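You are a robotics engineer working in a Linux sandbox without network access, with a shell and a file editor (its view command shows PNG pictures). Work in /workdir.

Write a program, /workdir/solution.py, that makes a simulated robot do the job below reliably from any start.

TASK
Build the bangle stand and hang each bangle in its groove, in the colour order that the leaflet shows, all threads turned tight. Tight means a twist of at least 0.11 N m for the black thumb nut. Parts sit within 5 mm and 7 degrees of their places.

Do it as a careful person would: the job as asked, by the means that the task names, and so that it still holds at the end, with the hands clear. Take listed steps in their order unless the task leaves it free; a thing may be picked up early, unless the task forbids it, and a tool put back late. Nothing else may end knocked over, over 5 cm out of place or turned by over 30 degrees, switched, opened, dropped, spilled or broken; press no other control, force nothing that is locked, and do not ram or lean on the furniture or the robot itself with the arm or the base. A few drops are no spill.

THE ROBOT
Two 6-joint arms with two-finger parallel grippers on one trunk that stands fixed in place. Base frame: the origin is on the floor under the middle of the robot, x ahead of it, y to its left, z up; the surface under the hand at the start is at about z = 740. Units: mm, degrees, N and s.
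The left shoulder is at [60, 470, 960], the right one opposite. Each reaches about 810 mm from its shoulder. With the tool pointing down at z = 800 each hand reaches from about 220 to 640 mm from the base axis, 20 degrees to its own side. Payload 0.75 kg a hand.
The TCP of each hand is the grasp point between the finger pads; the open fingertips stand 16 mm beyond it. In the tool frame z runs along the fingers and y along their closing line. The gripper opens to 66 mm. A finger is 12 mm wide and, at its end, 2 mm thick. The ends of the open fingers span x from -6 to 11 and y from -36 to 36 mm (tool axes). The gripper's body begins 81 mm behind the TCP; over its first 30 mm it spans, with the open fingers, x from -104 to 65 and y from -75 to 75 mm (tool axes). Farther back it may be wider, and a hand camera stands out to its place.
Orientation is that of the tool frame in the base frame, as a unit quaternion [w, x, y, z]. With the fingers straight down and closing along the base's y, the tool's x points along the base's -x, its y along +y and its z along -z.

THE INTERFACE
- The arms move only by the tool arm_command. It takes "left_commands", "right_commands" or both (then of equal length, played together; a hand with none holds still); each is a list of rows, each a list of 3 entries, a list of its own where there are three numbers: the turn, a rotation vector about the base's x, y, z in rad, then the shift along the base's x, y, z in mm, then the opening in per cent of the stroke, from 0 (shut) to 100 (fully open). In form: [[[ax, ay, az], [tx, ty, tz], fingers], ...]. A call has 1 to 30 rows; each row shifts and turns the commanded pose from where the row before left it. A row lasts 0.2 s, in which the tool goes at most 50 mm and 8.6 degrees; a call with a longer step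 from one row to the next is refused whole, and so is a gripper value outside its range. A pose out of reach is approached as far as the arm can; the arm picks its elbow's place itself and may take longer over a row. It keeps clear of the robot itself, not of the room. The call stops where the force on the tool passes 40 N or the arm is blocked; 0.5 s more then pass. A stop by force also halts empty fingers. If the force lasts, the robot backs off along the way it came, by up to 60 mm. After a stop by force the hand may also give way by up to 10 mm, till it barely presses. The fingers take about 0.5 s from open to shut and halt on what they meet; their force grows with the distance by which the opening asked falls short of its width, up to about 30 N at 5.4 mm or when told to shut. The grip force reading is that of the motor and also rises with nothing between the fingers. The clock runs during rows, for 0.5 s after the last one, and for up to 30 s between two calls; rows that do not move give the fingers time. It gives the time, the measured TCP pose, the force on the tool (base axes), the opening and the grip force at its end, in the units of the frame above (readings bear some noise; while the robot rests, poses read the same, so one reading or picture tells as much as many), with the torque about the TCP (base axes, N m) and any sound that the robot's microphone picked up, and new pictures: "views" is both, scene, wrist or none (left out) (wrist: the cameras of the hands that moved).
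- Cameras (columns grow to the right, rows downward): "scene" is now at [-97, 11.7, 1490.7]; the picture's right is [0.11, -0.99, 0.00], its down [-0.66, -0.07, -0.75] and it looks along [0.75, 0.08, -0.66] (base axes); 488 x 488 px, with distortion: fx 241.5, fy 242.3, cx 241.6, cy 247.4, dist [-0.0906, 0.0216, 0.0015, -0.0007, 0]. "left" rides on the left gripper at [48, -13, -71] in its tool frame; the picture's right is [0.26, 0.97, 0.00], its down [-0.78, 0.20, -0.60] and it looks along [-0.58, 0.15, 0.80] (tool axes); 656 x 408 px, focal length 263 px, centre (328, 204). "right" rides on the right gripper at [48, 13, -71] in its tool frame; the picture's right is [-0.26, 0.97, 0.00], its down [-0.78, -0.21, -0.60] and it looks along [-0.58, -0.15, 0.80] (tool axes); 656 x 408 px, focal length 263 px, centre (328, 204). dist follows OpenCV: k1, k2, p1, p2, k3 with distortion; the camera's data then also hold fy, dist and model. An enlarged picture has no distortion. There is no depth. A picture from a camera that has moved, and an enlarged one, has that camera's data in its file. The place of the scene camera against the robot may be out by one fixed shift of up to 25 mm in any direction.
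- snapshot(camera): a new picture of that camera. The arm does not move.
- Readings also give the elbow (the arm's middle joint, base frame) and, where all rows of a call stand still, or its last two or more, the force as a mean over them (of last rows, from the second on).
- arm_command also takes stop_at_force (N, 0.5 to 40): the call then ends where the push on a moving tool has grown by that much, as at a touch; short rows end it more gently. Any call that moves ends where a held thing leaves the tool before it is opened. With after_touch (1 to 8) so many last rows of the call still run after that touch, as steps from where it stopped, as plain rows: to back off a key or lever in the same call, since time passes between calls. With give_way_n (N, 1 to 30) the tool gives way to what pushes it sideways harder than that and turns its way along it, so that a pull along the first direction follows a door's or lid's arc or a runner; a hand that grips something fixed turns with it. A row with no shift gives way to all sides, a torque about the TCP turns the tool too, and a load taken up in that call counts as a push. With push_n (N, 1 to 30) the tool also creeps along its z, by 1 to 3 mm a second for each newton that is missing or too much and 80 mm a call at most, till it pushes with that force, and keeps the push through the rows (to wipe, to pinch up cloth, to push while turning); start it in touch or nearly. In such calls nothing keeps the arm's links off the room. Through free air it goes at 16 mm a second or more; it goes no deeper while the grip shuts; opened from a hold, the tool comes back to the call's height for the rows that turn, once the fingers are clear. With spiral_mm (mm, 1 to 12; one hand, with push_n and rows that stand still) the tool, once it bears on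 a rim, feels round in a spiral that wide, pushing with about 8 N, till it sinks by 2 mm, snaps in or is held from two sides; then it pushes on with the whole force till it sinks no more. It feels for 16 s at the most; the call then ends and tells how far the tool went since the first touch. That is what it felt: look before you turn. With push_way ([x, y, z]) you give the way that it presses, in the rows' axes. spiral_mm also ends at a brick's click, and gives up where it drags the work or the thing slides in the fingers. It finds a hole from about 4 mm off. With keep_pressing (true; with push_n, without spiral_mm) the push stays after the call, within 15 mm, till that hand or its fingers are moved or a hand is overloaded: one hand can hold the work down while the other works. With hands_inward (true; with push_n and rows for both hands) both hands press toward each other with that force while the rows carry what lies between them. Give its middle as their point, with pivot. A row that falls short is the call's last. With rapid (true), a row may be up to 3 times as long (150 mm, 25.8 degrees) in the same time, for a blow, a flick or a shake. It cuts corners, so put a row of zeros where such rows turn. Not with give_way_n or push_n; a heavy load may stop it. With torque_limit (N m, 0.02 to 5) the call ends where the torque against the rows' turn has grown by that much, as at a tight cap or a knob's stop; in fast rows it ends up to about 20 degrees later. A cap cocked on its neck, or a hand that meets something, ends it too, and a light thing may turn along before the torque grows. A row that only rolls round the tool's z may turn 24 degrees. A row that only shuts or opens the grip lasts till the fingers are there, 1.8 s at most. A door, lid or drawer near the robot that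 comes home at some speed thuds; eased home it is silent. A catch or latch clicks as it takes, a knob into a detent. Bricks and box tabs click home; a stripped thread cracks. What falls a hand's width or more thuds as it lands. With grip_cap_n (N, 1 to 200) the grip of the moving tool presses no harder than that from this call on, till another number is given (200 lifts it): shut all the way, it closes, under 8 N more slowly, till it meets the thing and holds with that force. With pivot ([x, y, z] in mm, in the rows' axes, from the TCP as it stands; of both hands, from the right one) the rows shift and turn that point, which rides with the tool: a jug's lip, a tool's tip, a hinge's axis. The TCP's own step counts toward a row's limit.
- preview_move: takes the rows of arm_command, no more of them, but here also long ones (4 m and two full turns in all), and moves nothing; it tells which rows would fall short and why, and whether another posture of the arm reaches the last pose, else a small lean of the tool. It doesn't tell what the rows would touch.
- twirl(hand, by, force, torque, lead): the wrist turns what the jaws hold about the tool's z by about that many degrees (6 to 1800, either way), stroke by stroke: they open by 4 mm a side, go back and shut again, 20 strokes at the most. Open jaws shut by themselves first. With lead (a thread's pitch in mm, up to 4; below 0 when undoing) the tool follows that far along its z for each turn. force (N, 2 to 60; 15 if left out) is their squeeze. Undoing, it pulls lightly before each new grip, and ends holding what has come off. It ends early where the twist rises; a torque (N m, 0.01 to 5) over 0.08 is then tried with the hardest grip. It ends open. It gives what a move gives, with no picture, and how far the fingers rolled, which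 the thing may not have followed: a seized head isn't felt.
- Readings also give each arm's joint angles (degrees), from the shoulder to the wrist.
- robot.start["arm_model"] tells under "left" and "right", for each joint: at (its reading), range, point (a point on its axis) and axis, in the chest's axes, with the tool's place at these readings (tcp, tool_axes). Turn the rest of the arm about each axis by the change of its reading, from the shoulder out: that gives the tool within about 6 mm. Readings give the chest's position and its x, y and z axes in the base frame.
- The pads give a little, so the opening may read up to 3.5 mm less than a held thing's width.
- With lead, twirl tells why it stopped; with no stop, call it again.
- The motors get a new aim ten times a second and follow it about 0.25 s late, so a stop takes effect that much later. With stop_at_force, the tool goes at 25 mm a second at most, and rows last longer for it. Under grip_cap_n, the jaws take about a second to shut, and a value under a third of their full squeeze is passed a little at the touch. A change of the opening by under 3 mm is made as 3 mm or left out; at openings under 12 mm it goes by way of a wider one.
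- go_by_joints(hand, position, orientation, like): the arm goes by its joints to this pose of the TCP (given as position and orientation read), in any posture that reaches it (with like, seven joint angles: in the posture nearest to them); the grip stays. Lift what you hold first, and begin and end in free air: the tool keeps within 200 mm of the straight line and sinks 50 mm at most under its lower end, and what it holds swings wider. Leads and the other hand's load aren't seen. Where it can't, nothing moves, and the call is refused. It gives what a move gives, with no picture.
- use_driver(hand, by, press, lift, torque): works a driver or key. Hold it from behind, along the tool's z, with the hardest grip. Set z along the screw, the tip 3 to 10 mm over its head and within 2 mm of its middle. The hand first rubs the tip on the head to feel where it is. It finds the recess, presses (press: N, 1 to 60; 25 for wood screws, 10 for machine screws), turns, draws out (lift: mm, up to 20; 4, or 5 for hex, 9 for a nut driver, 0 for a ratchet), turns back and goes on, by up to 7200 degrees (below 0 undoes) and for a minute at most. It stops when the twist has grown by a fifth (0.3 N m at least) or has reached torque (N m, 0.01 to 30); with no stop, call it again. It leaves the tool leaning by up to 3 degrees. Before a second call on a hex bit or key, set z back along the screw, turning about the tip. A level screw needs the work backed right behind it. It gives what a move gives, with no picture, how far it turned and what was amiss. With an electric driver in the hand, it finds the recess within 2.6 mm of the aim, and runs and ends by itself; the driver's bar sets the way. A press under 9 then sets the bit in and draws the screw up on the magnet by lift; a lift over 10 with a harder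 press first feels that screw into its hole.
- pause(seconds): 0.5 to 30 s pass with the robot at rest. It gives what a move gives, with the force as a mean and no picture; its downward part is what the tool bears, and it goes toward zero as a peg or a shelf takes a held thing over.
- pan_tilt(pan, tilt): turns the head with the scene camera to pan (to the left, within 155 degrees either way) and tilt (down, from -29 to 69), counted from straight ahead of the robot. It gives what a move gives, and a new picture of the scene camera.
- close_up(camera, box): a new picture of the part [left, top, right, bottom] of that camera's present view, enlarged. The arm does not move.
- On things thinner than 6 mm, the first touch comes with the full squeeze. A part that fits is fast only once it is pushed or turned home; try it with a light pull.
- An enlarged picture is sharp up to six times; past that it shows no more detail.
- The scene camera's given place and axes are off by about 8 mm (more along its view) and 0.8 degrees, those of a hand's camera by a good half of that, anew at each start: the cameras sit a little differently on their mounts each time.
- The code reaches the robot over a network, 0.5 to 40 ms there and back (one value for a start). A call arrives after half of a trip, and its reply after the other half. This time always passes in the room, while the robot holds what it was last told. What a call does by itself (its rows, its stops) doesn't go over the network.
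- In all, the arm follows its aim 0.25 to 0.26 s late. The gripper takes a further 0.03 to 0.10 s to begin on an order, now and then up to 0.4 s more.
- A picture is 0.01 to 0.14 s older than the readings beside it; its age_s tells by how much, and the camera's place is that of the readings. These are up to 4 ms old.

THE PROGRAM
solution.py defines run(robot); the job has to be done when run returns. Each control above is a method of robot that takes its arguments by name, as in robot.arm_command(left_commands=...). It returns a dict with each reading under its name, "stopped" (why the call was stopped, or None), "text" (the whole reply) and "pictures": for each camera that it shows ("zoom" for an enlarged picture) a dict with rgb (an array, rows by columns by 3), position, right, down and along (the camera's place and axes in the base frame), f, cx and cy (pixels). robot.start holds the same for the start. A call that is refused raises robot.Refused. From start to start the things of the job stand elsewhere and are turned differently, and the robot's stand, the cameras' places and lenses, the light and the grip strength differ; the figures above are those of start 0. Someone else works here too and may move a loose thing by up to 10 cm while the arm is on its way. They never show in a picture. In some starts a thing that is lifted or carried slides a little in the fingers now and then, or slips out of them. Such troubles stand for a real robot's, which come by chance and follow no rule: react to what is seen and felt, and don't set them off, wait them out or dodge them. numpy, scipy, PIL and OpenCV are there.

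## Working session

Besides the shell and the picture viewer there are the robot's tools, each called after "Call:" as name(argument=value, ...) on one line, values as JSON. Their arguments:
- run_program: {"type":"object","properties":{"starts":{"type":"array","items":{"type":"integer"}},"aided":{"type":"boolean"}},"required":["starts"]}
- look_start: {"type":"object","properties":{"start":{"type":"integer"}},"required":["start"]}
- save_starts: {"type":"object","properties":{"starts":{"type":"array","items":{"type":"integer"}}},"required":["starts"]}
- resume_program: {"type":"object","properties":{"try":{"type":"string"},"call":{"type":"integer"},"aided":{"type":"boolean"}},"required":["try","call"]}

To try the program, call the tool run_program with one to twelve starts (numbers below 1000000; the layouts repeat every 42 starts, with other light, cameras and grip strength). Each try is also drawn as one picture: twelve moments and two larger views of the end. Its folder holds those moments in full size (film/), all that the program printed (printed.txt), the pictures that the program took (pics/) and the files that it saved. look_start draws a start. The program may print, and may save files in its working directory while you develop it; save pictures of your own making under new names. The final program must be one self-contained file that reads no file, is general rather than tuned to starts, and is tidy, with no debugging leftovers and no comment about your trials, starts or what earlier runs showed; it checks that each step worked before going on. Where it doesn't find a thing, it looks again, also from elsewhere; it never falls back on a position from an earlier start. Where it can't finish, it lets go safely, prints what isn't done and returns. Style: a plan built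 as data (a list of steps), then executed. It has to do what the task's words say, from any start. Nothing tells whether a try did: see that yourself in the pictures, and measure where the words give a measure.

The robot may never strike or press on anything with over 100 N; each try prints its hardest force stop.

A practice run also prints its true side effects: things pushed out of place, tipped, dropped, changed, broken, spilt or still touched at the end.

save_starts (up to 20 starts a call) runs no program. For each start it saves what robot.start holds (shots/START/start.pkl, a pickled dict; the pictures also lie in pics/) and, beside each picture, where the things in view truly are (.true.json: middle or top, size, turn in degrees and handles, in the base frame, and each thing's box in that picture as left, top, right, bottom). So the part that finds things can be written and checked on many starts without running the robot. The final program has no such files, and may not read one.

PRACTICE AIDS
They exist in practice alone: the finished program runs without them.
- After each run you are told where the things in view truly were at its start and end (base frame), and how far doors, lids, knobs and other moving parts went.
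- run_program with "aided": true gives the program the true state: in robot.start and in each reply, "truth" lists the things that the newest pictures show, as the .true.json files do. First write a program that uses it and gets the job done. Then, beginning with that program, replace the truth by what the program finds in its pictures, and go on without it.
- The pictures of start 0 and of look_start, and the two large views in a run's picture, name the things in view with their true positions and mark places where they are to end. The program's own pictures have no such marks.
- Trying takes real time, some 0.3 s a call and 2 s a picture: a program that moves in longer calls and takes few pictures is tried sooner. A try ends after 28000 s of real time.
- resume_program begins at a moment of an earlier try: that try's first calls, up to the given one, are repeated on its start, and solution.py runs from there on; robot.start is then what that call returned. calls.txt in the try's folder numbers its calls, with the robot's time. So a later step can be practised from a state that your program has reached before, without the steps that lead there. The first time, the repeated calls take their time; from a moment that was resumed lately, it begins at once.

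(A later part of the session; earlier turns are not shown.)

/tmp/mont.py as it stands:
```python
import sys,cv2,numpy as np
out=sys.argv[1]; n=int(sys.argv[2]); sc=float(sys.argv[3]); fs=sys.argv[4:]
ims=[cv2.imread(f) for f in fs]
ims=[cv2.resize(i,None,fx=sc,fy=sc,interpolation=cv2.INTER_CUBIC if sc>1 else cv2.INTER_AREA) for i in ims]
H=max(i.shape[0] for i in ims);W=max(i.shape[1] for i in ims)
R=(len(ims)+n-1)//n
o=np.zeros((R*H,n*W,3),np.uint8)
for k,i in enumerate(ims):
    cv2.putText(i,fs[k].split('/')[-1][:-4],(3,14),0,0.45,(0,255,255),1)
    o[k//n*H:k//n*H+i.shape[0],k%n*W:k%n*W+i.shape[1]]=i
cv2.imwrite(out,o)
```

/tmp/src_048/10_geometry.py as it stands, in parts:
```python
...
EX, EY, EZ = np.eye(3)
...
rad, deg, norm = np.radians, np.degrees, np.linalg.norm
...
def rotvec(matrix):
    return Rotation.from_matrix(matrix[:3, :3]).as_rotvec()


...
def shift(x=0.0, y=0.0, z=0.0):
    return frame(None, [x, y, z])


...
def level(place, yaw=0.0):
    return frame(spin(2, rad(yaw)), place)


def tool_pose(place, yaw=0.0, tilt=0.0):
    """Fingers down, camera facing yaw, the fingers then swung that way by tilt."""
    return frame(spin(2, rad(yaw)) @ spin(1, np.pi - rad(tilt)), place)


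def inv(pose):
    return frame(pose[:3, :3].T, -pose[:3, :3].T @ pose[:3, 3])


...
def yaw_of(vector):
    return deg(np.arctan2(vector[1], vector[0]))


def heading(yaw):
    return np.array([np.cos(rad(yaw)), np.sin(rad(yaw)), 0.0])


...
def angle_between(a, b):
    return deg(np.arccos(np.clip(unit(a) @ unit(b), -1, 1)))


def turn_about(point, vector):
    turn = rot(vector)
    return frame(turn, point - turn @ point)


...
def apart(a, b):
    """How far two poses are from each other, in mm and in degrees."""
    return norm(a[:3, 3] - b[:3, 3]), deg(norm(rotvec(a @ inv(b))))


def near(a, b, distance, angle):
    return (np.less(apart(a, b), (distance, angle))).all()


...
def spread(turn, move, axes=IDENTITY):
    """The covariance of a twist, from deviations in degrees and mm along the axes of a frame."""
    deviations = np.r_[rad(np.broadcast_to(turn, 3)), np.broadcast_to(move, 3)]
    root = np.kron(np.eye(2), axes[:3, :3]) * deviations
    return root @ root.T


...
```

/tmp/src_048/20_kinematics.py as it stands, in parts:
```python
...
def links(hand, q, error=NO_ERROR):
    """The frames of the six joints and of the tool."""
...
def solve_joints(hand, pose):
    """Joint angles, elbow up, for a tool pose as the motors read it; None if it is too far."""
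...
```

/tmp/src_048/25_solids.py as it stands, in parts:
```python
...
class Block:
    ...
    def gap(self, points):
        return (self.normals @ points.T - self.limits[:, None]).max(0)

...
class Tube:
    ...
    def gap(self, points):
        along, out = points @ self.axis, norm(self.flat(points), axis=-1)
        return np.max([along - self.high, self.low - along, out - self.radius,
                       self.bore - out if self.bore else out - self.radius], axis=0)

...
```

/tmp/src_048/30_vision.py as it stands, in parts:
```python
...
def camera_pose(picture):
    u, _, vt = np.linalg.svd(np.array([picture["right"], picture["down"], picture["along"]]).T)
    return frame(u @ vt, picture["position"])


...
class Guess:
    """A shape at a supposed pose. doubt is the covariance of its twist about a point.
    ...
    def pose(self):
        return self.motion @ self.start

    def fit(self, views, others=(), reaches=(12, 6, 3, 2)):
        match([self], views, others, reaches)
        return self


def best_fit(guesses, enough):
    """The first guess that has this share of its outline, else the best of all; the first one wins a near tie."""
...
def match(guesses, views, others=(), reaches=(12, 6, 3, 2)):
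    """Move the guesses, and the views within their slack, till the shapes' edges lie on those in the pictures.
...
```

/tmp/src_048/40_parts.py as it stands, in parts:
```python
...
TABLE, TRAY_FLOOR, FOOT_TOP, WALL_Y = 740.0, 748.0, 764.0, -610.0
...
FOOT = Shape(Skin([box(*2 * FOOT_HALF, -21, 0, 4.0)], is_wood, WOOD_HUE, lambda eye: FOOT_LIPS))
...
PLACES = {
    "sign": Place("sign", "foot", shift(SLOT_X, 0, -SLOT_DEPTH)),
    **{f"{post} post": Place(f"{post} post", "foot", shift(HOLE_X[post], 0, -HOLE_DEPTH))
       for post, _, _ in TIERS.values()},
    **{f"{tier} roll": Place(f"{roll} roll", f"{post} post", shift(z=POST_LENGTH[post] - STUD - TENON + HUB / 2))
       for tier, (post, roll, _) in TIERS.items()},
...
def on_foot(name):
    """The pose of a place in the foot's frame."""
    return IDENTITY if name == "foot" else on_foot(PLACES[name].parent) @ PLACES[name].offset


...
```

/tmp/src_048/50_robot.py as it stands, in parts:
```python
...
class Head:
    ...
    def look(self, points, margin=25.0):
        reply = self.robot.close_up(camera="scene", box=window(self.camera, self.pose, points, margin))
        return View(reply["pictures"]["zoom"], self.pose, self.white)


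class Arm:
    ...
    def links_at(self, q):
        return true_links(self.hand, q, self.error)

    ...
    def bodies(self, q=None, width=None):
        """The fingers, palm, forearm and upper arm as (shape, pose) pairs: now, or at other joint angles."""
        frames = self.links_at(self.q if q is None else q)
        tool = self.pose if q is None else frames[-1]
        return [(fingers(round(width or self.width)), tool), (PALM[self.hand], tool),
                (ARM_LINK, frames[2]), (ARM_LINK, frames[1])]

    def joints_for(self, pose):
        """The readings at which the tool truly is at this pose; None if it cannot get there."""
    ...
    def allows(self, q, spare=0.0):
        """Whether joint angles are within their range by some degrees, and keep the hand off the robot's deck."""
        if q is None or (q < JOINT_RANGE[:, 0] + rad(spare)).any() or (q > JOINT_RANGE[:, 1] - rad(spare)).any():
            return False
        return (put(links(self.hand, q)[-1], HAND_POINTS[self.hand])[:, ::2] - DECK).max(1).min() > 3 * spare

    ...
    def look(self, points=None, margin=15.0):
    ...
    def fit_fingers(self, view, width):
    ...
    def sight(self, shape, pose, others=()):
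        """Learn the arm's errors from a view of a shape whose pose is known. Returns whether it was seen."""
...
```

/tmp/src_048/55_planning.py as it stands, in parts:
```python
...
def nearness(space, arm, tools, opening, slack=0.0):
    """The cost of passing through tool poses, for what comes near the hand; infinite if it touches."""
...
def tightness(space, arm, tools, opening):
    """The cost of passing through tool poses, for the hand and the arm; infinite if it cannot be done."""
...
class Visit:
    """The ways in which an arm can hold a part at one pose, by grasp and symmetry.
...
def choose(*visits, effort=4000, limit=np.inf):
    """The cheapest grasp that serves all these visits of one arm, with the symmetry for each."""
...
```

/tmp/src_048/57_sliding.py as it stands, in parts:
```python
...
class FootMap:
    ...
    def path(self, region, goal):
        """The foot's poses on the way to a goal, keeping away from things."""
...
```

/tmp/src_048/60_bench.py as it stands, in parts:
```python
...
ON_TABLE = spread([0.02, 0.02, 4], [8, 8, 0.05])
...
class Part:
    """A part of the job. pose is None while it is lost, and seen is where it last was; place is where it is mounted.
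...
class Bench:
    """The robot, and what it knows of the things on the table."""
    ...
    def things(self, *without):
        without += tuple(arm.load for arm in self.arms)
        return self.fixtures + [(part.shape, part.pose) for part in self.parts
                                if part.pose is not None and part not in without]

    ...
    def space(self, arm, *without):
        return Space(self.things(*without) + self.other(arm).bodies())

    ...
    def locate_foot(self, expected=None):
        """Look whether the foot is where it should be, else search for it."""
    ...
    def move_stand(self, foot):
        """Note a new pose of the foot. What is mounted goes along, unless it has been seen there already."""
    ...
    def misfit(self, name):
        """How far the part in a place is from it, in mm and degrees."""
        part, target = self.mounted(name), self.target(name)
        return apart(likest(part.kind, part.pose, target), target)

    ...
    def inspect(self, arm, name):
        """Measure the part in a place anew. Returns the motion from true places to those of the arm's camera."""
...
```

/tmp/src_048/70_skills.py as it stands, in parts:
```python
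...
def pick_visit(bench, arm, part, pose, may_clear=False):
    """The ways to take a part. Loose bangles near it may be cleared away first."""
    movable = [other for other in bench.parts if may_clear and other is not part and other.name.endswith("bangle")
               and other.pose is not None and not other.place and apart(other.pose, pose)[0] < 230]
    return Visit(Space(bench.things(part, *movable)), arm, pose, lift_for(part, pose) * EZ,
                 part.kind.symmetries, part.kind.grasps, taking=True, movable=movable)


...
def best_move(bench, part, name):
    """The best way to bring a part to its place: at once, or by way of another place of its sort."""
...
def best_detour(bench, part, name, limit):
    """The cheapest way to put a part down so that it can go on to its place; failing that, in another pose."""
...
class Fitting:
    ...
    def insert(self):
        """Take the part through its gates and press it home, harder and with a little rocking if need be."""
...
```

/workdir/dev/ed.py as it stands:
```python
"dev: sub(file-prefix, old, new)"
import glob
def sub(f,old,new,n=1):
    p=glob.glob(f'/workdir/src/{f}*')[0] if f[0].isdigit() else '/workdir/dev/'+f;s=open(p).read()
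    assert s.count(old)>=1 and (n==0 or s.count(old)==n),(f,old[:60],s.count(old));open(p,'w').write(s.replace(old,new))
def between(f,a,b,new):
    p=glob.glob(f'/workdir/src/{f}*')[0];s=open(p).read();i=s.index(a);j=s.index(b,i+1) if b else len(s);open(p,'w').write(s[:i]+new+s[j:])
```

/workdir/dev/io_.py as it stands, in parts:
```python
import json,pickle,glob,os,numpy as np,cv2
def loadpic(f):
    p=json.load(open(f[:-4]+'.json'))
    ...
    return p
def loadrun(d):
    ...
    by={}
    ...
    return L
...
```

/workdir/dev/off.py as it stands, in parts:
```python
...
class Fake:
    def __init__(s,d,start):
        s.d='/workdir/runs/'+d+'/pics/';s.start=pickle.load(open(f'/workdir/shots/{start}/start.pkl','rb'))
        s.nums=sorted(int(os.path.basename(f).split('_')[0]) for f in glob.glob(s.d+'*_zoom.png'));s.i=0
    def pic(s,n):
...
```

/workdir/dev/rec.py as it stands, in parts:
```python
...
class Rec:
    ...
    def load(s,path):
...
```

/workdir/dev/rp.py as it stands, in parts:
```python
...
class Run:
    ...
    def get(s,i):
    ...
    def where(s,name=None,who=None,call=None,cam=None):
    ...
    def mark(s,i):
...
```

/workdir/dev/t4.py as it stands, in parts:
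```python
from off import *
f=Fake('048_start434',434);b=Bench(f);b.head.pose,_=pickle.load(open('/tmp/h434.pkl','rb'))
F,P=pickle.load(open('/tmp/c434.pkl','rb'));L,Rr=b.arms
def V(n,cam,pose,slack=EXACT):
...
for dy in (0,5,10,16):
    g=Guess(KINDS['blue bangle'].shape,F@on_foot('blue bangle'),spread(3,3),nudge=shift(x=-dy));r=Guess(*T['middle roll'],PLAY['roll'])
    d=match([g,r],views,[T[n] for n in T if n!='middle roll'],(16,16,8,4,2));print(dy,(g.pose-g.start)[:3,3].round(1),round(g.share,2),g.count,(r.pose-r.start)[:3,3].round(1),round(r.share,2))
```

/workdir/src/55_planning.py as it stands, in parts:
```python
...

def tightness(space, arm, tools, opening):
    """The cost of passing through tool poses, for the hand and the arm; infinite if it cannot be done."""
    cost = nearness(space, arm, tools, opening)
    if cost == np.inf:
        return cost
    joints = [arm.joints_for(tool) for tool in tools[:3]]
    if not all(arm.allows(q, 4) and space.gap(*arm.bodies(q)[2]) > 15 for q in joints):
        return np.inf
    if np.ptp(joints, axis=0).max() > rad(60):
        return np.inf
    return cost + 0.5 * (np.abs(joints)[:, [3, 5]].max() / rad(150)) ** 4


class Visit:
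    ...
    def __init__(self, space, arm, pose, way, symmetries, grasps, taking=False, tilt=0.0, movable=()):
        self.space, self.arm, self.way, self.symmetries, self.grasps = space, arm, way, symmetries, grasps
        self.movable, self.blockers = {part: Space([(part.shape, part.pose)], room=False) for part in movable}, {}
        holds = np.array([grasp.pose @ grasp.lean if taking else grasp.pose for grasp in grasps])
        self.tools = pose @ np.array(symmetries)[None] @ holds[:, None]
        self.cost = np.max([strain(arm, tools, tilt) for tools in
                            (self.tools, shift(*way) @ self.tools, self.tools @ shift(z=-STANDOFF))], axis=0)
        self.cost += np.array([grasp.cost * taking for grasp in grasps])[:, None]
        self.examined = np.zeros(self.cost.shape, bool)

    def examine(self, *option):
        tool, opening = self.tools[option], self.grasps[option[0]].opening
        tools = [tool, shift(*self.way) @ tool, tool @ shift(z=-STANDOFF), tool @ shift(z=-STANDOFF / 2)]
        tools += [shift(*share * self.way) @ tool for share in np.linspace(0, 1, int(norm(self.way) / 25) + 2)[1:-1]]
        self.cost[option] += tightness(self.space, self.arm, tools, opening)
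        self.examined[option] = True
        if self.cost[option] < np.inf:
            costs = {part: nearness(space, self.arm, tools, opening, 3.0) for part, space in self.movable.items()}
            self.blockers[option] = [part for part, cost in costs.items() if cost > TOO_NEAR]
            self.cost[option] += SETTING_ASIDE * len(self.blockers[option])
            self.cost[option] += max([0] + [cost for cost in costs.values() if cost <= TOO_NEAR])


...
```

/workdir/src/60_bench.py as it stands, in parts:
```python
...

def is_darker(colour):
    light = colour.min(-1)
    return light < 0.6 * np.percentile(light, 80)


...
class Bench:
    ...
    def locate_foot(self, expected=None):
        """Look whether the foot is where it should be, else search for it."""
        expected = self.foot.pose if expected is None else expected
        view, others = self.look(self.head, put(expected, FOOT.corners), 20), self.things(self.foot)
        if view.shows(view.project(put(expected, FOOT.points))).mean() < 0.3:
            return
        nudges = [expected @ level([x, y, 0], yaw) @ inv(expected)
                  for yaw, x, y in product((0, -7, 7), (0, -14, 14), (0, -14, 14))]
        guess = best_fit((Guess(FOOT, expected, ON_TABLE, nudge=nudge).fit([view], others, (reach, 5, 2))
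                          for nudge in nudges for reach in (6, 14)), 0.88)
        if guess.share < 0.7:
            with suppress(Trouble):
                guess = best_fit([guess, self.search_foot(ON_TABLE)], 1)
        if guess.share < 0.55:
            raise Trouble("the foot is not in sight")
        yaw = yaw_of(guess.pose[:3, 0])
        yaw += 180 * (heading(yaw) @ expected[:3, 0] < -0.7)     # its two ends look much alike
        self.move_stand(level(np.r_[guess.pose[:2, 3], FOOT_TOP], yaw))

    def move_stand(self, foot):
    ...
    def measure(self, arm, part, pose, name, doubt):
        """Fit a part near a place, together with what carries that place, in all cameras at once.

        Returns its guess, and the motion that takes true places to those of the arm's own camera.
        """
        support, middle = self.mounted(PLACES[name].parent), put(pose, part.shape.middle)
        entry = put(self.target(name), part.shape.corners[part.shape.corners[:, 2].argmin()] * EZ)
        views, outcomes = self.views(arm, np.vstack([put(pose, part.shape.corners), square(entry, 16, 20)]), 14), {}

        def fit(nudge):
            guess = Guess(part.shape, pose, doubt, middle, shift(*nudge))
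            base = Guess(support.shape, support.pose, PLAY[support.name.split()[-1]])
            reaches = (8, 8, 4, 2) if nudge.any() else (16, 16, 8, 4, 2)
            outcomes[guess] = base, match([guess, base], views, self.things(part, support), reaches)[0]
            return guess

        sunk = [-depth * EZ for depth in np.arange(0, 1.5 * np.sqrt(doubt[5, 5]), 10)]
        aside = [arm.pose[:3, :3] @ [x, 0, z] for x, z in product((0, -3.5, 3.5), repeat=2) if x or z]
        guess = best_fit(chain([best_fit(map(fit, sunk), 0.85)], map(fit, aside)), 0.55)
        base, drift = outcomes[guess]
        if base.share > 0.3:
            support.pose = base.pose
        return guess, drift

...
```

View /tmp/m.png

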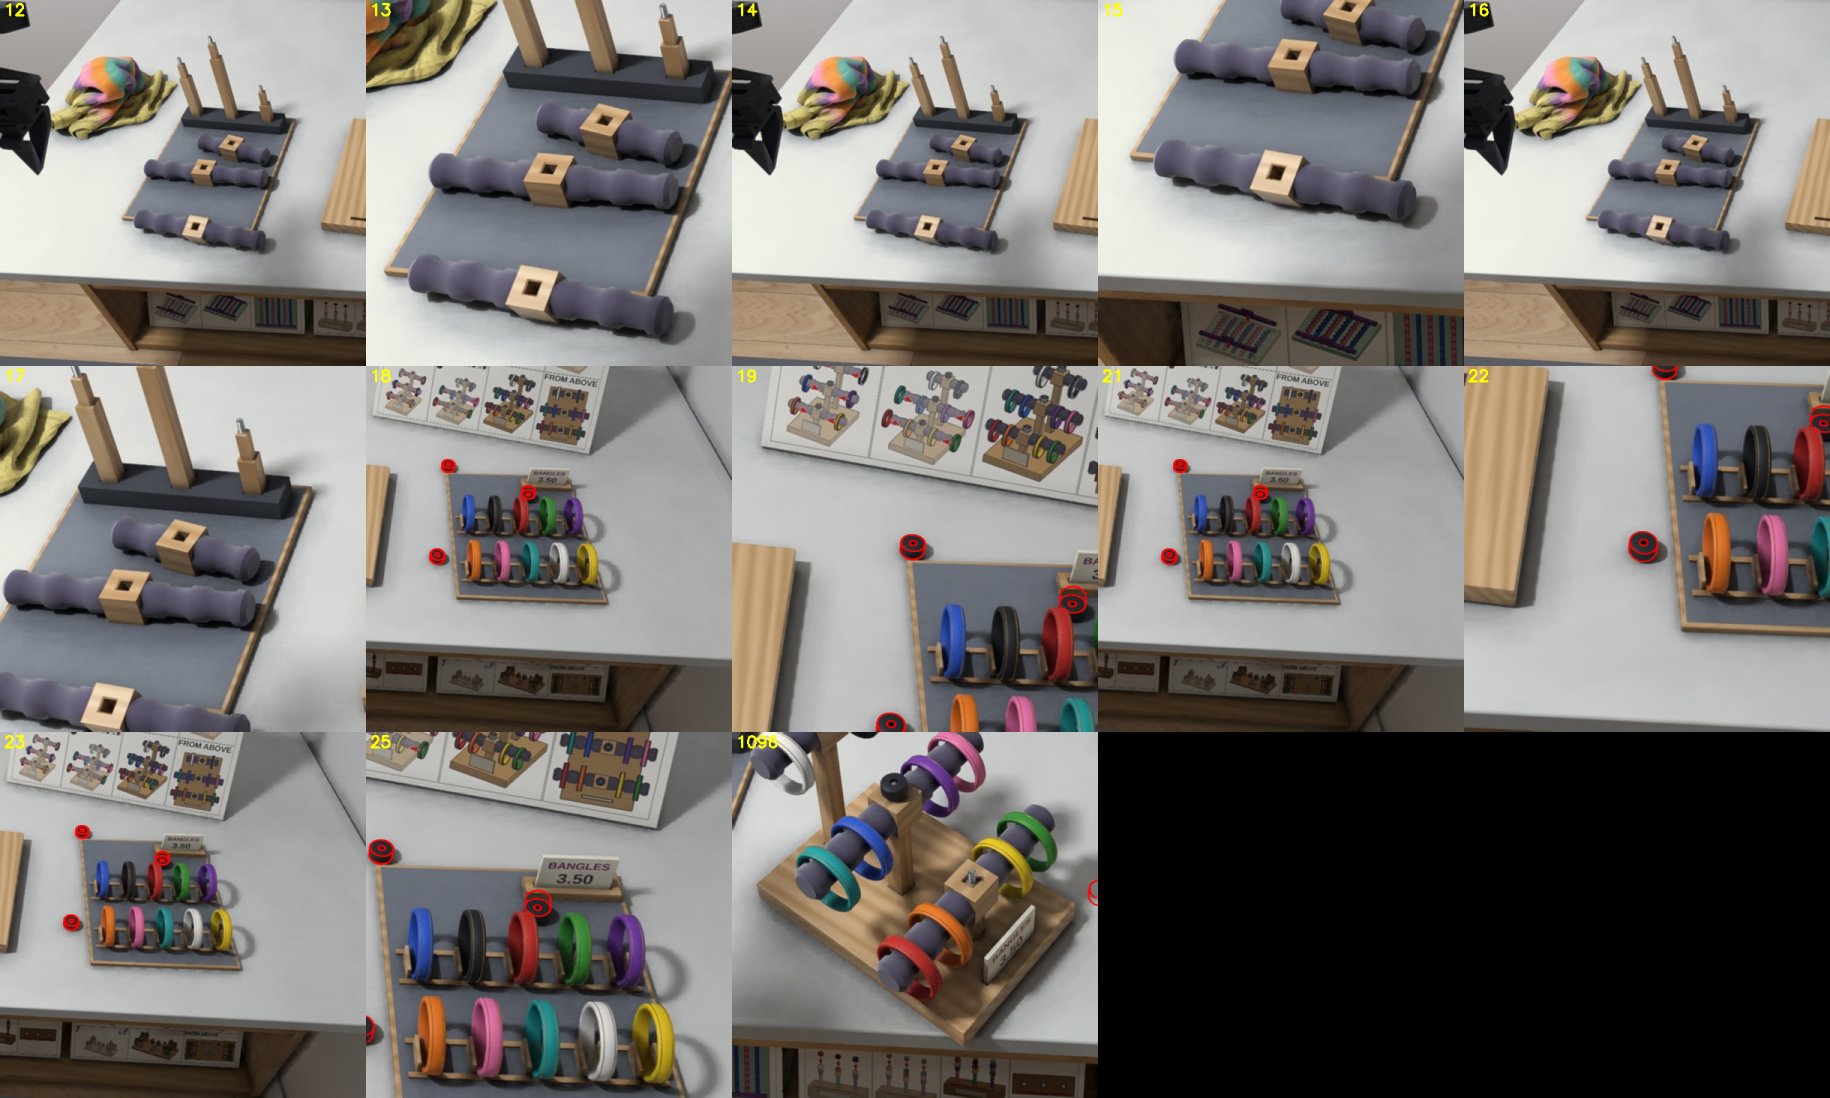

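```bash
cd /workdir; python - <<'EOF'
import pickle
s=pickle.load(open('shots/451/start.pkl','rb'));m=s['arm_model']['right']
print([j['range'] for j in (m['joints'] if 'joints' in m else m) if isinstance(j,dict)] or m)
EOF
grep -h " foot \[" runs/04[56]_*/log.txt | awk '{n=split($0,a,"vs expected"); gsub(/[][,]/,"",a[2]); split(a[2],b," "); print FILENAME,b[1],b[2]}' | awk '$1>5||$2>5' | wc -l
for f in runs/04[56]_*/log.txt; do awk -v F=$f '/^== /{st=$2} / foot \[/{split($0,a,"vs expected"); gsub(/[][,]/,"",a[2]); split(a[2],b," "); if(st>5&&(b[1]>4||b[2]>2.5)) print substr(F,6,12),st,$0}' $f; done | cut -c1-110 | head -40; cat dev/rp.py
```

```text
{'at': [32.41, 9.23, 0.0, 82.23, -0.03, 89.81, 32.2], 'range': [[-175.0, 175.0], [-104.0, 70.0], [0.0, 0.0], [2.0, 178.0], [-175.0, 175.0], [-105.0, 126.0], [-175.0, 175.0]], 'point': [[60.0, -470.0, -48.1], [60.0, -470.0, 0.0], [60.0, -470.0, 0.0], [150.3, -412.7, 286.6], [319.1, -305.6, 281.5], [403.5, -252.0, 278.9], [401.5, -253.3, 174.2]], 'axis': [[0.0, 0.0, 1.0], [-0.5359, 0.8443, 0.0], [0.0, 0.0, 0.0], [-0.5359, 0.8443, 0.0], [0.844, 0.5357, -0.0255], [-0.5359, 0.8443, -0.0006], [-0.0184, -0.0124, -0.9998]], 'slides': [False, False, False, False, False, False, False], 'tcp': [399.9, -254.5, 79.2], 'tool_axes': [[-0.9998, -0.0028, 0.0177], [-0.003, 0.9999, -0.0123], [-0.0176, -0.0124, -0.9998]]}
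49
046_start378 29   1347 foot [369.4, 57.0] 60.0 0.99 vs expected [6.3, 2.2]
"dev: replay of the matches of a real run"
import sys,pickle;sys.path.insert(0,'/workdir/dev')
import lib
from lib import *
from io_ import *
class Run:
    def __init__(s,name):
        s.dir='/workdir/runs/'+name;s.L=loadrun(s.dir);s.M=pickle.load(open(s.dir+'/matches.pkl','rb'))
        s.base=min([v[0] for m in s.M for v in m[3]] or [0]);s.base=0 if s.base<len(s.L) and s.base<10 else s.find_base()
    def find_base(s):
        import re
        return int(re.search(r'\(call (\d+)',open(s.dir+('/log.txt' if int(s.dir.split('runs/')[1][:3])>36 else '/printed.txt')).read()).group(1))
    def pic(s,call):
        return rgb(dict(next(iter(s.L[call-s.base][2]['pictures'].values()))))
    def cam(s,call): return s.L[call-s.base][1]['camera']
    def view(s,v):
        call,(meta,white),pose,slack,blind=v;V=View(s.pic(call),pose,white);V.slack=slack;V.call=call;V.cam=s.cam(call)
        h,w=V.blind[::4,::4].shape;V.blind=cv2.resize(np.unpackbits(blind)[:h*w].reshape(h,w),tuple(V.size),interpolation=cv2.INTER_NEAREST);return V
    def shape(s,n): return FOOT if n=='FOOT_FACE' else KINDS[n].shape if n in KINDS else getattr(lib,n)
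    def get(s,i):
        step,who,G,V,O,reaches,d=s.M[i]
        return [Guess(s.shape(g[0]),g[1],g[2],g[3]) for g in G],[s.view(v) for v in V],[(s.shape(n),p) for n,p in O],reaches
    def where(s,name=None,who=None,call=None,cam=None):
        return [i for i,m in enumerate(s.M) if (name is None or m[2][0][0].endswith(name)) and (who is None or m[1] in who.split()) and (call is None or call in [v[0] for v in m[3]]) and (cam is None or s.cam(m[3][0][0]) in cam)]
    def truth(s,call,name):
        for n,k,r in s.L[call-s.base::-1]:
            t=r.get('truth');t=t.get('things',t) if isinstance(t,dict) else t
            f=[x for x in t or [] if name in x['name']]
            if f: return f
    def mark(s,i):
        from rec import Rec
        class R: start={};Refused=Exception
        rb=Rec(R());return rb.load(s.dir.split('runs/')[1]+f'/mark_{i}.pkl')
def show(G,V,O,D=None,H=408):
    return np.hstack([cv2.resize(draw(v,[(g.shape,m@g.pose) for g in G],others=[(s,m@p) for s,p in O]),None,fx=H/v.size[1],fy=H/v.size[1],interpolation=cv2.INTER_AREA) for v,m in zip(V,D or [IDENTITY]*len(V))])
def found(G,v,O,reach,D=IDENTITY,sc=1,only=None):
    im=cv2.resize(np.clip(v.image,0,255).astype(np.uint8)[...,::-1],None,fx=sc,fy=sc,interpolation=cv2.INTER_CUBIC)
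    for n,p,k,f,nn,o in traces(G,v,D,O,reach):
        if only is not None and n!=only: continue
        for a,b,kk in zip(v.project(put(D@G[n].pose,p)),f,k):
            a,b=(tuple(np.round(((x+.5)*sc-.5)*8).astype(int)) for x in (a,b));c=[(0,0,255),(255,0,0),(0,255,0)][kk];cv2.line(im,a,b,c,1,cv2.LINE_AA,3);cv2.circle(im,b,10,c,-1,cv2.LINE_AA,3)
    return im
```

```bash
cd /workdir; cat > dev/e1.py <<'EOF'
from ed import *
sub('60','''        guess = best_fit((Guess(FOOT, expected, ON_TABLE, nudge=nudge).fit([view], others, (reach, 5, 2))
                          for nudge in nudges for reach in (6, 14)), 0.88)
        if guess.share < 0.7:
''','''        fits = (Guess(FOOT, expected, ON_TABLE, nudge=nudge).fit([view], others, (reach, 5, 2))
                for nudge in nudges for reach in (6, 14))
        nearest = next(fits)
        guess = best_fit(chain([nearest], fits), 0.88)
        if guess.share < 0.7:
''')
sub('60','''        yaw = yaw_of(guess.pose[:3, 0])
        yaw += 180 * (heading(yaw) @ expected[:3, 0] < -0.7)     # its two ends look much alike
        self.move_stand(level(np.r_[guess.pose[:2, 3], FOOT_TOP], yaw))
''','''        moved, kept = (on_table(fit.pose, expected) for fit in (guess, nearest))
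        # The table's wooden edge can pass for the foot's, so a jump has to be borne out clearly.
        jumped = near(moved, kept, 3, 2) or self.edges_found(view, moved) > 1.15 * self.edges_found(view, kept)
        self.move_stand(moved if jumped else kept)

    def edges_found(self, view, foot):
        """At how many edge points a view shows the whole stand, if its foot is at this pose."""
        stand, motion = [part for part in self.parts if part.place], foot @ inv(self.foot.pose)
        guesses = [Guess(part.shape, motion @ part.pose, spread(0.5, 0.5)) for part in stand]
        match(guesses, [view], self.things(*stand), (4, 2))
        return sum(guess.count for guess in guesses)
''')
sub('60','''def is_darker(colour):''','''def on_table(foot, expected):
    """A pose of the foot made level, and the way round that is expected: its two ends look much alike."""
    yaw = yaw_of(foot[:3, 0])
    return level(np.r_[foot[:2, 3], FOOT_TOP], yaw + 180 * (heading(yaw) @ expected[:3, 0] < -0.7))


def is_darker(colour):''')
sub('60','''        jumped = near(moved, kept, 3, 2) or self.edges_found(view, moved) > 1.15 * self.edges_found(view, kept)
        self.move_stand(moved if jumped else kept)''','''        sure = near(moved, kept, 3, 2) or self.edges_found(view, moved) > 1.15 * self.edges_found(view, kept)
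        self.move_stand(moved if sure else kept)''')
sub('60','''        aside = [arm.pose[:3, :3] @ [x, 0, z] for x, z in product((0, -3.5, 3.5), repeat=2) if x or z]
        guess = best_fit(chain([best_fit(map(fit, sunk), 0.85)], map(fit, aside)), 0.55)
''','''        along = [] if part.kind.gates else [y * support.pose[:3, 1] for y in (-17, 17)]     # on a ridge of its roll
        aside = [arm.pose[:3, :3] @ [x, 0, z] for x, z in product((0, -3.5, 3.5), repeat=2) if x or z]
        guess = best_fit(chain([best_fit(map(fit, sunk + along), 0.85)], map(fit, aside)), 0.55)
''')
sub('55','''def tightness(space, arm, tools, opening):
    """The cost of passing through tool poses, for the hand and the arm; infinite if it cannot be done."""
    cost = nearness(space, arm, tools, opening)
    if cost == np.inf:
        return cost
    joints = [arm.joints_for(tool) for tool in tools[:3]]
    if not all(arm.allows(q, 4) and space.gap(*arm.bodies(q)[2]) > 15 for q in joints):
        return np.inf
''','''def tightness(space, arm, tools, opening, spares=(4,)):
    """The cost of passing through tool poses, for the hand and the arm; infinite if it cannot be done.

    spares are the degrees that the joints may have to spare; less than the first costs more.
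    """
    cost = nearness(space, arm, tools, opening)
    if cost == np.inf:
        return cost
    joints = [arm.joints_for(tool) for tool in tools[:3]]
    cost += next((2.5 * (spares[0] - spare) for spare in spares if all(arm.allows(q, spare) for q in joints)), np.inf)
    if cost == np.inf or not all(space.gap(*arm.bodies(q)[2]) > 15 for q in joints):
        return np.inf
''')
sub('55','''        self.examined = np.zeros(self.cost.shape, bool)
''','''        self.examined, self.spares = np.zeros(self.cost.shape, bool), (4, 2, 0.5) if taking else (4,)
''')
sub('55','''tightness(self.space, self.arm, tools, opening)''','''tightness(self.space, self.arm, tools, opening, self.spares)''')
EOF
/tmp/py e1.py; awk 'length>120' src/*.py | wc -l
cat > dev/t8.py <<'EOF'
from off import *
from rec import Rec
from rp import Run
import time,lib
runs=sorted(glob.glob('/workdir/runs/04[56]_*'))[int(sys.argv[1])::6]
for d in runs:
    R=Run.__new__(Run);R.dir=d;src=R.mark(4)
    r=Rec.__new__(Rec);b=r.load('off/mark_451.pkl')
    for a,s in zip(b.arms,src.arms):
        a.error=s.error.copy();q=solve_joints(a.hand,tool_pose([450,0,800],0,30));a.error[6:9]+=[-18,13,0]-(a.links_at(q)[-1]-links(a.hand,q)[-1])[:3,3]
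    nut=next(p for p in b.parts if p.name=='nut' and not p.place);o=[]
    old=Visit.__init__
    for sp in ((4,),None):
        def init(self,*a,**k):
            old(self,*a,**k);self.spares=sp or self.spares
        Visit.__init__=init;t=time.time()
        m=best_move(b,nut,'low nut');c0=m.cost
        if m.cost>12: m=min(m,best_detour(b,nut,'low nut',m.cost),key=first)
        o.append((round(float(c0),1),round(float(m.cost),1),m.choice.arm and len(m.choice.blockers),round(time.time()-t)))
    Visit.__init__=old;print(d[-3:],o,flush=True)
EOF
(/tmp/py t8.py 0 & /tmp/py t8.py 3; wait)
```

```text
0
Traceback (most recent call last):
  File "/workdir/dev/t8.py", line 5, in <module>
    runs=sorted(glob.glob('/workdir/runs/04[56]_*'))[int(sys.argv[1])::6]
                                                         ^^^
NameError: name 'sys' is not defined. Did you forget to import 'sys'?
Traceback (most recent call last):
  File "/workdir/dev/t8.py", line 5, in <module>
    runs=sorted(glob.glob('/workdir/runs/04[56]_*'))[int(sys.argv[1])::6]
                                                         ^^^
NameError: name 'sys' is not defined. Did you forget to import 'sys'?
```

```bash
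cd /workdir; sed -i '1a import sys' dev/t8.py; (/tmp/py t8.py 0 & /tmp/py t8.py 3; wait); cat > dev/t9.py <<'EOF'
from rp import *
import glob,time
tot=0;low=0;t0=time.time();shares=[]
for d in sorted(glob.glob('/workdir/runs/04[56]_*'))[int(sys.argv[1])::2]:
    R=Run(d.split('runs/')[1]);seen=set()
    for i in R.where(name='bangle',who='measure'):
        m=R.M[i];key=m[3][0][0]
        if key in seen: continue
        seen.add(key);tot+=1;shares.append(m[2][0][5])
        if m[2][0][5]>=.85 or (m[2][0][5]>.7 and tot%3): continue
        low+=1;out=[]
        for y in (0,-17,17):
            G,V,O,reaches=R.get(i) if y==0 else ([Guess(g.shape,g.start,g.doubt,g.about) for g in G],V,O,(8,8,4,2))
            G[0].motion=shift(*y*G[1].pose[:3,1]);match(G,V,O,reaches);out.append(G[0])
        best=best_fit(out,.85)
        if apart(best.pose,out[0].pose)[0]>2.5: print(d[-3:],key,m[2][0][0],[(round(float(g.share),2),int(g.count),round(float(apart(g.pose,out[0].pose)[0]))) for g in out],flush=True)
    if time.time()-t0>100: break
print(tot,low,np.percentile(shares,[1,5,25,50]))
EOF
(/tmp/py t9.py 0 & /tmp/py t9.py 1; wait)
```

```text
347 [(20.6, 20.6, 2, 6), (18.1, 18.1, 1, 6)]
338 [(12.7, 12.7, 1, 6), (12.7, 12.7, 1, 6)]
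365 [(15.0, 15.0, 1, 6), (15.0, 15.0, 1, 6)]
352 [(18.1, 18.1, 2, 5), (18.1, 18.1, 2, 5)]
387 [(12.8, 12.8, 1, 5), (12.8, 12.8, 1, 5)]
378 [(15.0, 15.0, 1, 5), (15.0, 15.0, 1, 5)]
412 [(18.1, 18.1, 2, 5), (18.1, 18.1, 2, 6)]
399 [(20.6, 20.6, 2, 5), (18.1, 18.1, 1, 6)]
162 146 [0.35 0.44 0.54 0.61]
162 146 [0.36 0.43 0.57 0.64]
```

```bash
cd /workdir/runs/048_start451/pics; ls *.png | sort -n | awk -F_ '$1>616 && $1<746 || $1>1060 {printf "%s ",$1}'; echo; sed -n '684,716p' ../calls.txt | awk '{printf "%s:%s:%s ",$1,$2,substr($4,1,3)}'; python /tmp/mont.py /tmp/m.png 4 0.75 $(ls *.png | sort -n | awk -F_ '$1>716 && $1<727' | head -8) $(ls *.png | sort -n | tail -5 | head -4)
```

```text
617 621 622 624 631 633 634 635 636 638 639 640 653 654 655 658 659 660 662 663 665 666 667 668 683 684 685 686 695 696 697 698 712 713 714 715 718 721 722 723 724 725 726 727 728 730 731 732 733 734 735 736 737 738 739 740 741 743 744 1061 1062 1063 1064 1065 1066 1067 1068 1069 1072 1073 1074 1075 1076 1077 1078 1079 1080 1081 1082 1083 1084 1085 1086 1087 1088 1089 1090 1091 1092 1093 1094 1095 1096 
684:954.2:clo 685:954.7:clo 686:960.1:clo 687:960.2:clo 688:960.3:clo 689:960.7:clo 690:965.8:clo 691:969.7:arm 692:969.8:clo 693:969.9:clo 694:973.6:arm 695:973.6:clo 696:974.8:arm 697:975.8:arm 698:976.7:arm 699:977.9:arm 700:978.8:arm 701:980.4:arm 702:980.4:clo 703:985.7:arm 704:985.8:clo 705:985.8:clo 706:985.9:clo 707:986.0:clo 708:987.3:arm 709:989.7:arm 710:989.7:clo 711:989.8:clo 712:989.9:clo 713:991.3:arm 714:992.2:arm 715:993.2:arm 716:994.3:arm 
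```

View /tmp/m.png

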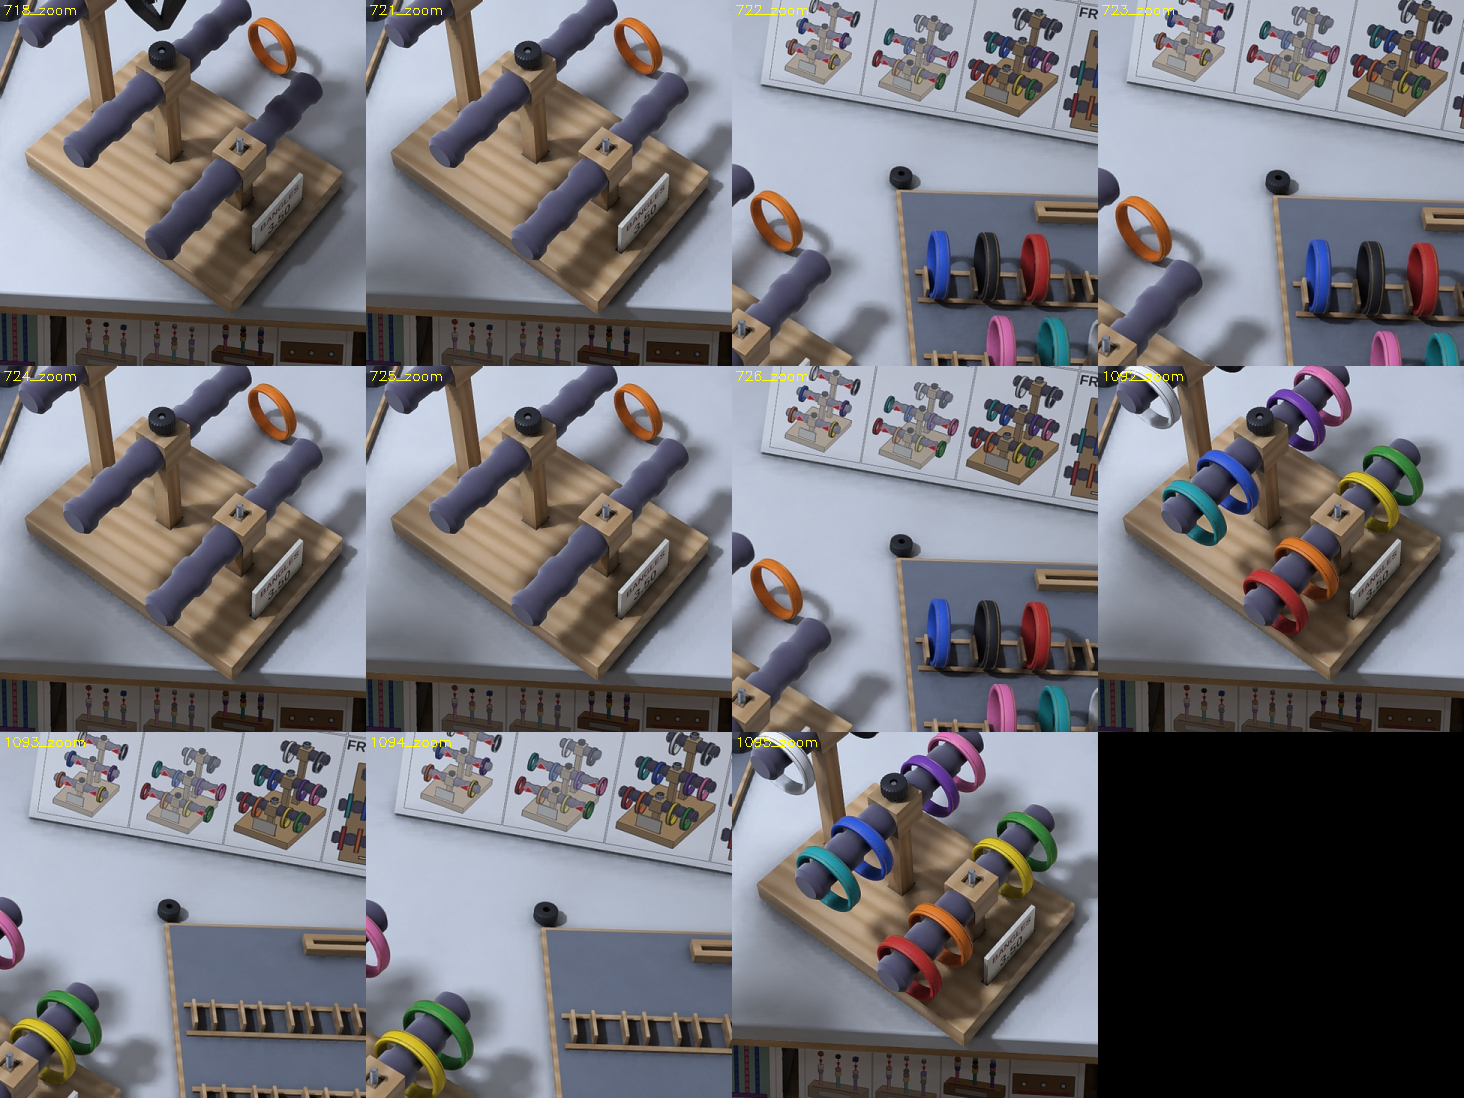

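```bash
cd /workdir; cat > dev/t10.py <<'EOF'
from off import *
from rec import Rec
r=Rec.__new__(Rec);b=r.load('off/mark_451.pkl');f=Fake('048_start451',451);b0=Bench(f);a=b0.arms[1]
parts,hp=pickle.load(open('/tmp/h451.pkl','rb'));foot=parts[0][1]
told=inv(a.reading)@camera_pose(a.camera)
class One:
    def close_up(s,camera,box): return {'pictures':{'zoom':s.p}}
    def snapshot(s,camera): return {'pictures':{camera:s.p}}
a.robot=One();k=0
for fn in sorted(glob.glob(f.d+'0*.png')):
    n=int(os.path.basename(fn)[:3])
    if n<26 or n>95: continue
    p=f.pic(n)
    if p['position'][2]>1300 or 'left' in fn: continue
    T=camera_pose(p)@inv(told);q=solve_joints('right',T)
    if n<52 : continue
    if q is None: print(n,'none');continue
    a.reading,a.q,a.robot.p=T,q,p;k+=1
    if k<=2: a.width=(66,26)[k-1];a.fit_fingers(a.look([[0,0,0]]),a.width);a.width=66;print(n,os.path.basename(fn),'fingers',len(a.sights))
    else: print(n,os.path.basename(fn),np.round(p['position']),a.sight(FOOT,foot))
    if k==9: break
print(deg(a.error[:6]),a.error[6:9],a.error[11:14]);pickle.dump(a.error,open('/tmp/e451.pkl','wb'))
EOF
/tmp/py t10.py; ls runs/048_start451/pics/0[2-9]*.png | xargs -n1 basename | tr '\n' ' ' | sed 's/_zoom.png//g'
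```

```text
52 052_zoom.png fingers 0
55 none
60 060_zoom.png fingers 0
62 062_zoom.png [ 381.  -95. 1083.] False
66 066_right.png [ 381.  -94. 1083.] True
69 069_right.png [ 336.   20. 1008.] True
73 073_zoom.png [428. -77. 926.] True
76 076_zoom.png [ 548. -250. 1033.] True
80 080_zoom.png [ 236.  -81. 1028.] True
83 083_zoom.png [ 501. -212.  977.] True
[-1.18 -0.61  0.07  2.71 -2.29  2.19] [-32.32  10.92   2.54] [ 2.63  0.88 -0.52]
021 022 023 025 029 031 033 034_left.png 037 038_left.png 040 041 044 045_left.png 047 048 051 052 054 055 060 062 065 066_right.png 068 069_right.png 072 073 075 076 079 080 082 083 086 087 089 092 093_left.png 
```

```bash
cd /workdir; sed -i 's/if n<52 : continue/if n<60 : continue/' dev/t10.py; /tmp/py t10.py | tail -9; cat > dev/t11.py <<'EOF'
from off import *
from rec import Rec
import time
r=Rec.__new__(Rec);b=r.load('off/mark_451.pkl');a=b.arms[1];a.error=pickle.load(open('/tmp/e451.pkl','rb'))
nut=next(p for p in b.parts if p.name=='nut' and not p.place);P=nut.pose;old=Visit.__init__
for dx in (0,10,20,30):
  nut.pose=shift(*dx*heading(30))@P;o=[]
  for sp in ((4,),None):
        def init(self,*a,**k):
            old(self,*a,**k);self.spares=sp or self.spares
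        Visit.__init__=init
        c=choose(pick_visit(b,a,nut,nut.pose,True));t=c.arm and nut.pose@c.symmetries[0]@c.grasp.pose
        o.append((round(float(c.cost),1),c.arm and (round(angle_between(t[:3,2],-EZ)),len(c.blockers))))
  print(dx,o,flush=True)
EOF
time /tmp/py t11.py
```

```text
62 062_zoom.png fingers 2
66 066_right.png [ 381.  -94. 1083.] True
69 069_right.png [ 336.   20. 1008.] True
73 073_zoom.png [428. -77. 926.] True
76 076_zoom.png [ 548. -250. 1033.] True
80 080_zoom.png [ 236.  -81. 1028.] True
83 083_zoom.png [ 501. -212.  977.] True
87 087_zoom.png [396.  16. 921.] True
[-1.   -0.29 -0.16  2.74 -2.19  2.33] [-30.2   10.15   0.81] [0.86 0.79 1.88]
0 [(inf, None), (23.2, (44, 1))]
10 [(inf, None), (30.3, (50, 2))]
20 [(inf, None), (inf, None)]
30 [(inf, None), (inf, None)]
real	0m3.265s
user	0m3.169s
sys	0m0.084s
```

```bash
cd /workdir; cat > dev/t12.py <<'EOF'
from off import *
import time
f=Fake('048_start434',434);b=Bench(f);b.head.pose,_=pickle.load(open('/tmp/h434.pkl','rb'))
F,P=pickle.load(open('/tmp/c434.pkl','rb'));L,Rr=b.arms
def put_arm(a,cam): a.reading=cam@inv(a.mount);a.q=solve_joints(a.hand,a.reading)
def build(upto):
    b.foot.pose,b.foot.place=F,'foot';b.parts=[b.foot];b.edge=shift(315,0,TABLE)
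    for n,pl in PLACES.items():
        if n==upto: break
        p=Part(pl.part,F[:3,3]);p.pose,p.place=F@on_foot(n),n;b.parts.append(p)
def feed(*ns): f.nums,f.i=list(ns),0
corr=P[944]@inv(camera_pose(f.pic(944)));put_arm(L,P[946]);Rr.width=11
import lib
oldf=Bench.edges_found
def ef(s,v,p): r=oldf(s,v,p);print('   edges',(p-F)[:2,3].round(1),r);return r
Bench.edges_found=ef
for upto,n,w in (('blue bangle',943,944),('blue bangle',948,949),('teal bangle',1142,1143),('teal bangle',1148,1149),('sign',948,949),('sign',943,944)):
    build(upto);put_arm(Rr,corr@camera_pose(f.pic(w)));feed(n,1235,1236);t=time.time()
    try: b.locate_foot();print(upto,n,(b.foot.pose-F)[:2,3].round(1),round(time.time()-t,1),f.i)
    except Trouble as e: print(upto,n,e)
# a belief that is off must still be put right
for off in (shift(x=-16),shift(x=16),shift(y=12),turn_about(F[:3,3],rad(6)*EZ)):
    build(None);put_arm(Rr,P[1212]);Rr.width=66
    for p in b.parts: p.pose=off@p.pose
    feed(1202,1235,1236);b.locate_foot();print('wrong belief',np.round(apart(b.foot.pose,F),1))
build(None);b.watchers={L,Rr};feed(1210,1211,1212);b.inspect(L,'blue bangle');print('blue',b.misfit('blue bangle'))
feed(1228,1229,1230);b.inspect(L,'teal bangle');print('teal',b.misfit('teal bangle'))
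feed(1213,1214,1215);b.inspect(L,'purple bangle');print('purple',b.misfit('purple bangle'))
EOF
time /tmp/py t12.py
cat > solution.py <<'EOF'
import sys; sys.path.insert(0,'/workdir/dev')
from lib import *
def run(robot):
    b=Bench(robot);a=b.arms[1]
    for sh in (64,66,67,68,68.5,69,69.5,70,71,73):
        q=rad([30,sh,42,0,35,0]);T=links('right',q)[-1]
        r=robot.preview_move(right_commands=[[rotvec(T@inv(a.reading)).tolist(),(T-a.reading)[:3,3].tolist(),100]])
        print(sh,T[:3,3].round(),r['text'][:150].replace('\n',' '))
EOF
```

```text
blue bangle 943 [0. 0.] 1.6 3
   edges [-15.9  -0.5] 147
   edges [0.2 0. ] 412
blue bangle 948 [0. 0.] 1.5 1
   edges [-16.1  -0.8] 206
   edges [0.1 0. ] 412
teal bangle 1142 [0. 0.] 1.8 1
   edges [-16.   -0.7] 148
   edges [0.1 0. ] 405
teal bangle 1148 [0. 0.] 1.6 1
   edges [-15.9  -0.4] 79
   edges [0.2 0. ] 87
sign 948 [0. 0.] 1.0 3
sign 943 the foot is not in sight
   edges [ 0. -0.] 1364
   edges [-16.   -0.7] 487
wrong belief [0. 0.]
   edges [0. 0.] 1366
   edges [11.4  0.3] 621
wrong belief [0. 0.]
   edges [0. 0.] 1365
   edges [-0.3 12.8] 256
wrong belief [0. 0.]
   edges [0. 0.] 1368
   edges [-1.7 -0. ] 446
wrong belief [0. 0.]
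blue (np.float64(17.086030578104044), np.float64(0.6741553552249814))
teal (np.float64(16.736357821101144), np.float64(2.155033851799276))
purple (np.float64(1.4179550430170396), np.float64(1.0990015929848165))
real	0m26.380s
user	0m26.207s
sys	0m0.126s
```

Call:
run_program(starts=[451], aided=true)

```text
start 451: the program ran to its end; ended at 0 s after 10 calls; force stops 0; side effects: none; picture: runs/050_start451/film.png
truly, at the start (base frame, mm): bangle stand foot middle [548.0, 72.0, 752.0], turned -95.0 degrees; price sign middle [640.0, -291.0, 772.0], turned -89.0 degrees; short post middle [656.0, 298.0, 801.0], turned -93.0 degrees; long velvet roll middle [413.0, 349.0, 760.0], turned -98.0 degrees; red bangle middle [548.0, -230.0, 777.0], turned -89.0 degrees; orange bangle middle [454.0, -147.0, 777.0], turned -89.0 degrees; yellow bangle middle [457.0, -315.0, 777.0], turned -89.0 degrees; green bangle middle [548.0, -272.0, 777.0], turned -89.0 degrees; long velvet roll middle [524.0, 374.0, 764.0], turned -93.0 degrees; teal bangle middle [456.0, -231.0, 777.0], turned -89.0 degrees; blue bangle middle [546.0, -146.0, 777.0], turned -89.0 degrees; purple bangle middle [549.0, -314.0, 777.0], turned -89.0 degrees; pink bangle middle [455.0, -189.0, 777.0], turned -89.0 degrees; tall post middle [660.0, 366.0, 851.0], turned -93.0 degrees; short velvet roll middle [583.0, 343.0, 764.0], turned 76.0 degrees; white bangle middle [456.0, -273.0, 777.0], turned -89.0 degrees
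truly, at the end (base frame, mm): bangle stand foot middle [548.0, 72.0, 752.0], turned -95.0 degrees; price sign middle [640.0, -291.0, 772.0], turned -89.0 degrees; short post middle [656.0, 298.0, 801.0], turned -93.0 degrees; long velvet roll middle [413.0, 349.0, 760.0], turned -98.0 degrees; red bangle middle [548.0, -230.0, 777.0], turned -89.0 degrees; orange bangle middle [454.0, -147.0, 777.0], turned -89.0 degrees; yellow bangle middle [457.0, -315.0, 777.0], turned -89.0 degrees; green bangle middle [548.0, -272.0, 777.0], turned -89.0 degrees; long velvet roll middle [524.0, 374.0, 764.0], turned -93.0 degrees; teal bangle middle [456.0, -231.0, 777.0], turned -89.0 degrees; blue bangle middle [546.0, -146.0, 777.0], turned -89.0 degrees; purple bangle middle [549.0, -314.0, 777.0], turned -89.0 degrees; pink bangle middle [455.0, -189.0, 777.0], turned -89.0 degrees; tall post middle [660.0, 366.0, 851.0], turned -93.0 degrees; short velvet roll middle [583.0, 343.0, 764.0], turned 76.0 degrees; white bangle middle [456.0, -273.0, 777.0], turned -89.0 degrees
64 [ 675. -115.  800.] every row is in reach
66 [ 670. -118.  775.] every row is in reach
67 [ 667. -120.  763.] every row is in reach
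68 [ 664. -122.  751.] every row is in reach
68.5 [ 662. -122.  745.] every row is in reach
69 [ 660. -123.  739.] every row is in reach
69.5 [ 659. -124.  733.] every row is in reach
70 [ 657. -125.  727.] every row is in reach
71 [ 653. -127.  715.] every row is in reach
73 [ 645. -132.  691.] right hand would fall short: row 1 (row 1: joint 2 at its end (1 is at the shoulder); short by 7.0 mm and 1.0 degrees; no clear posture reaches the la
```

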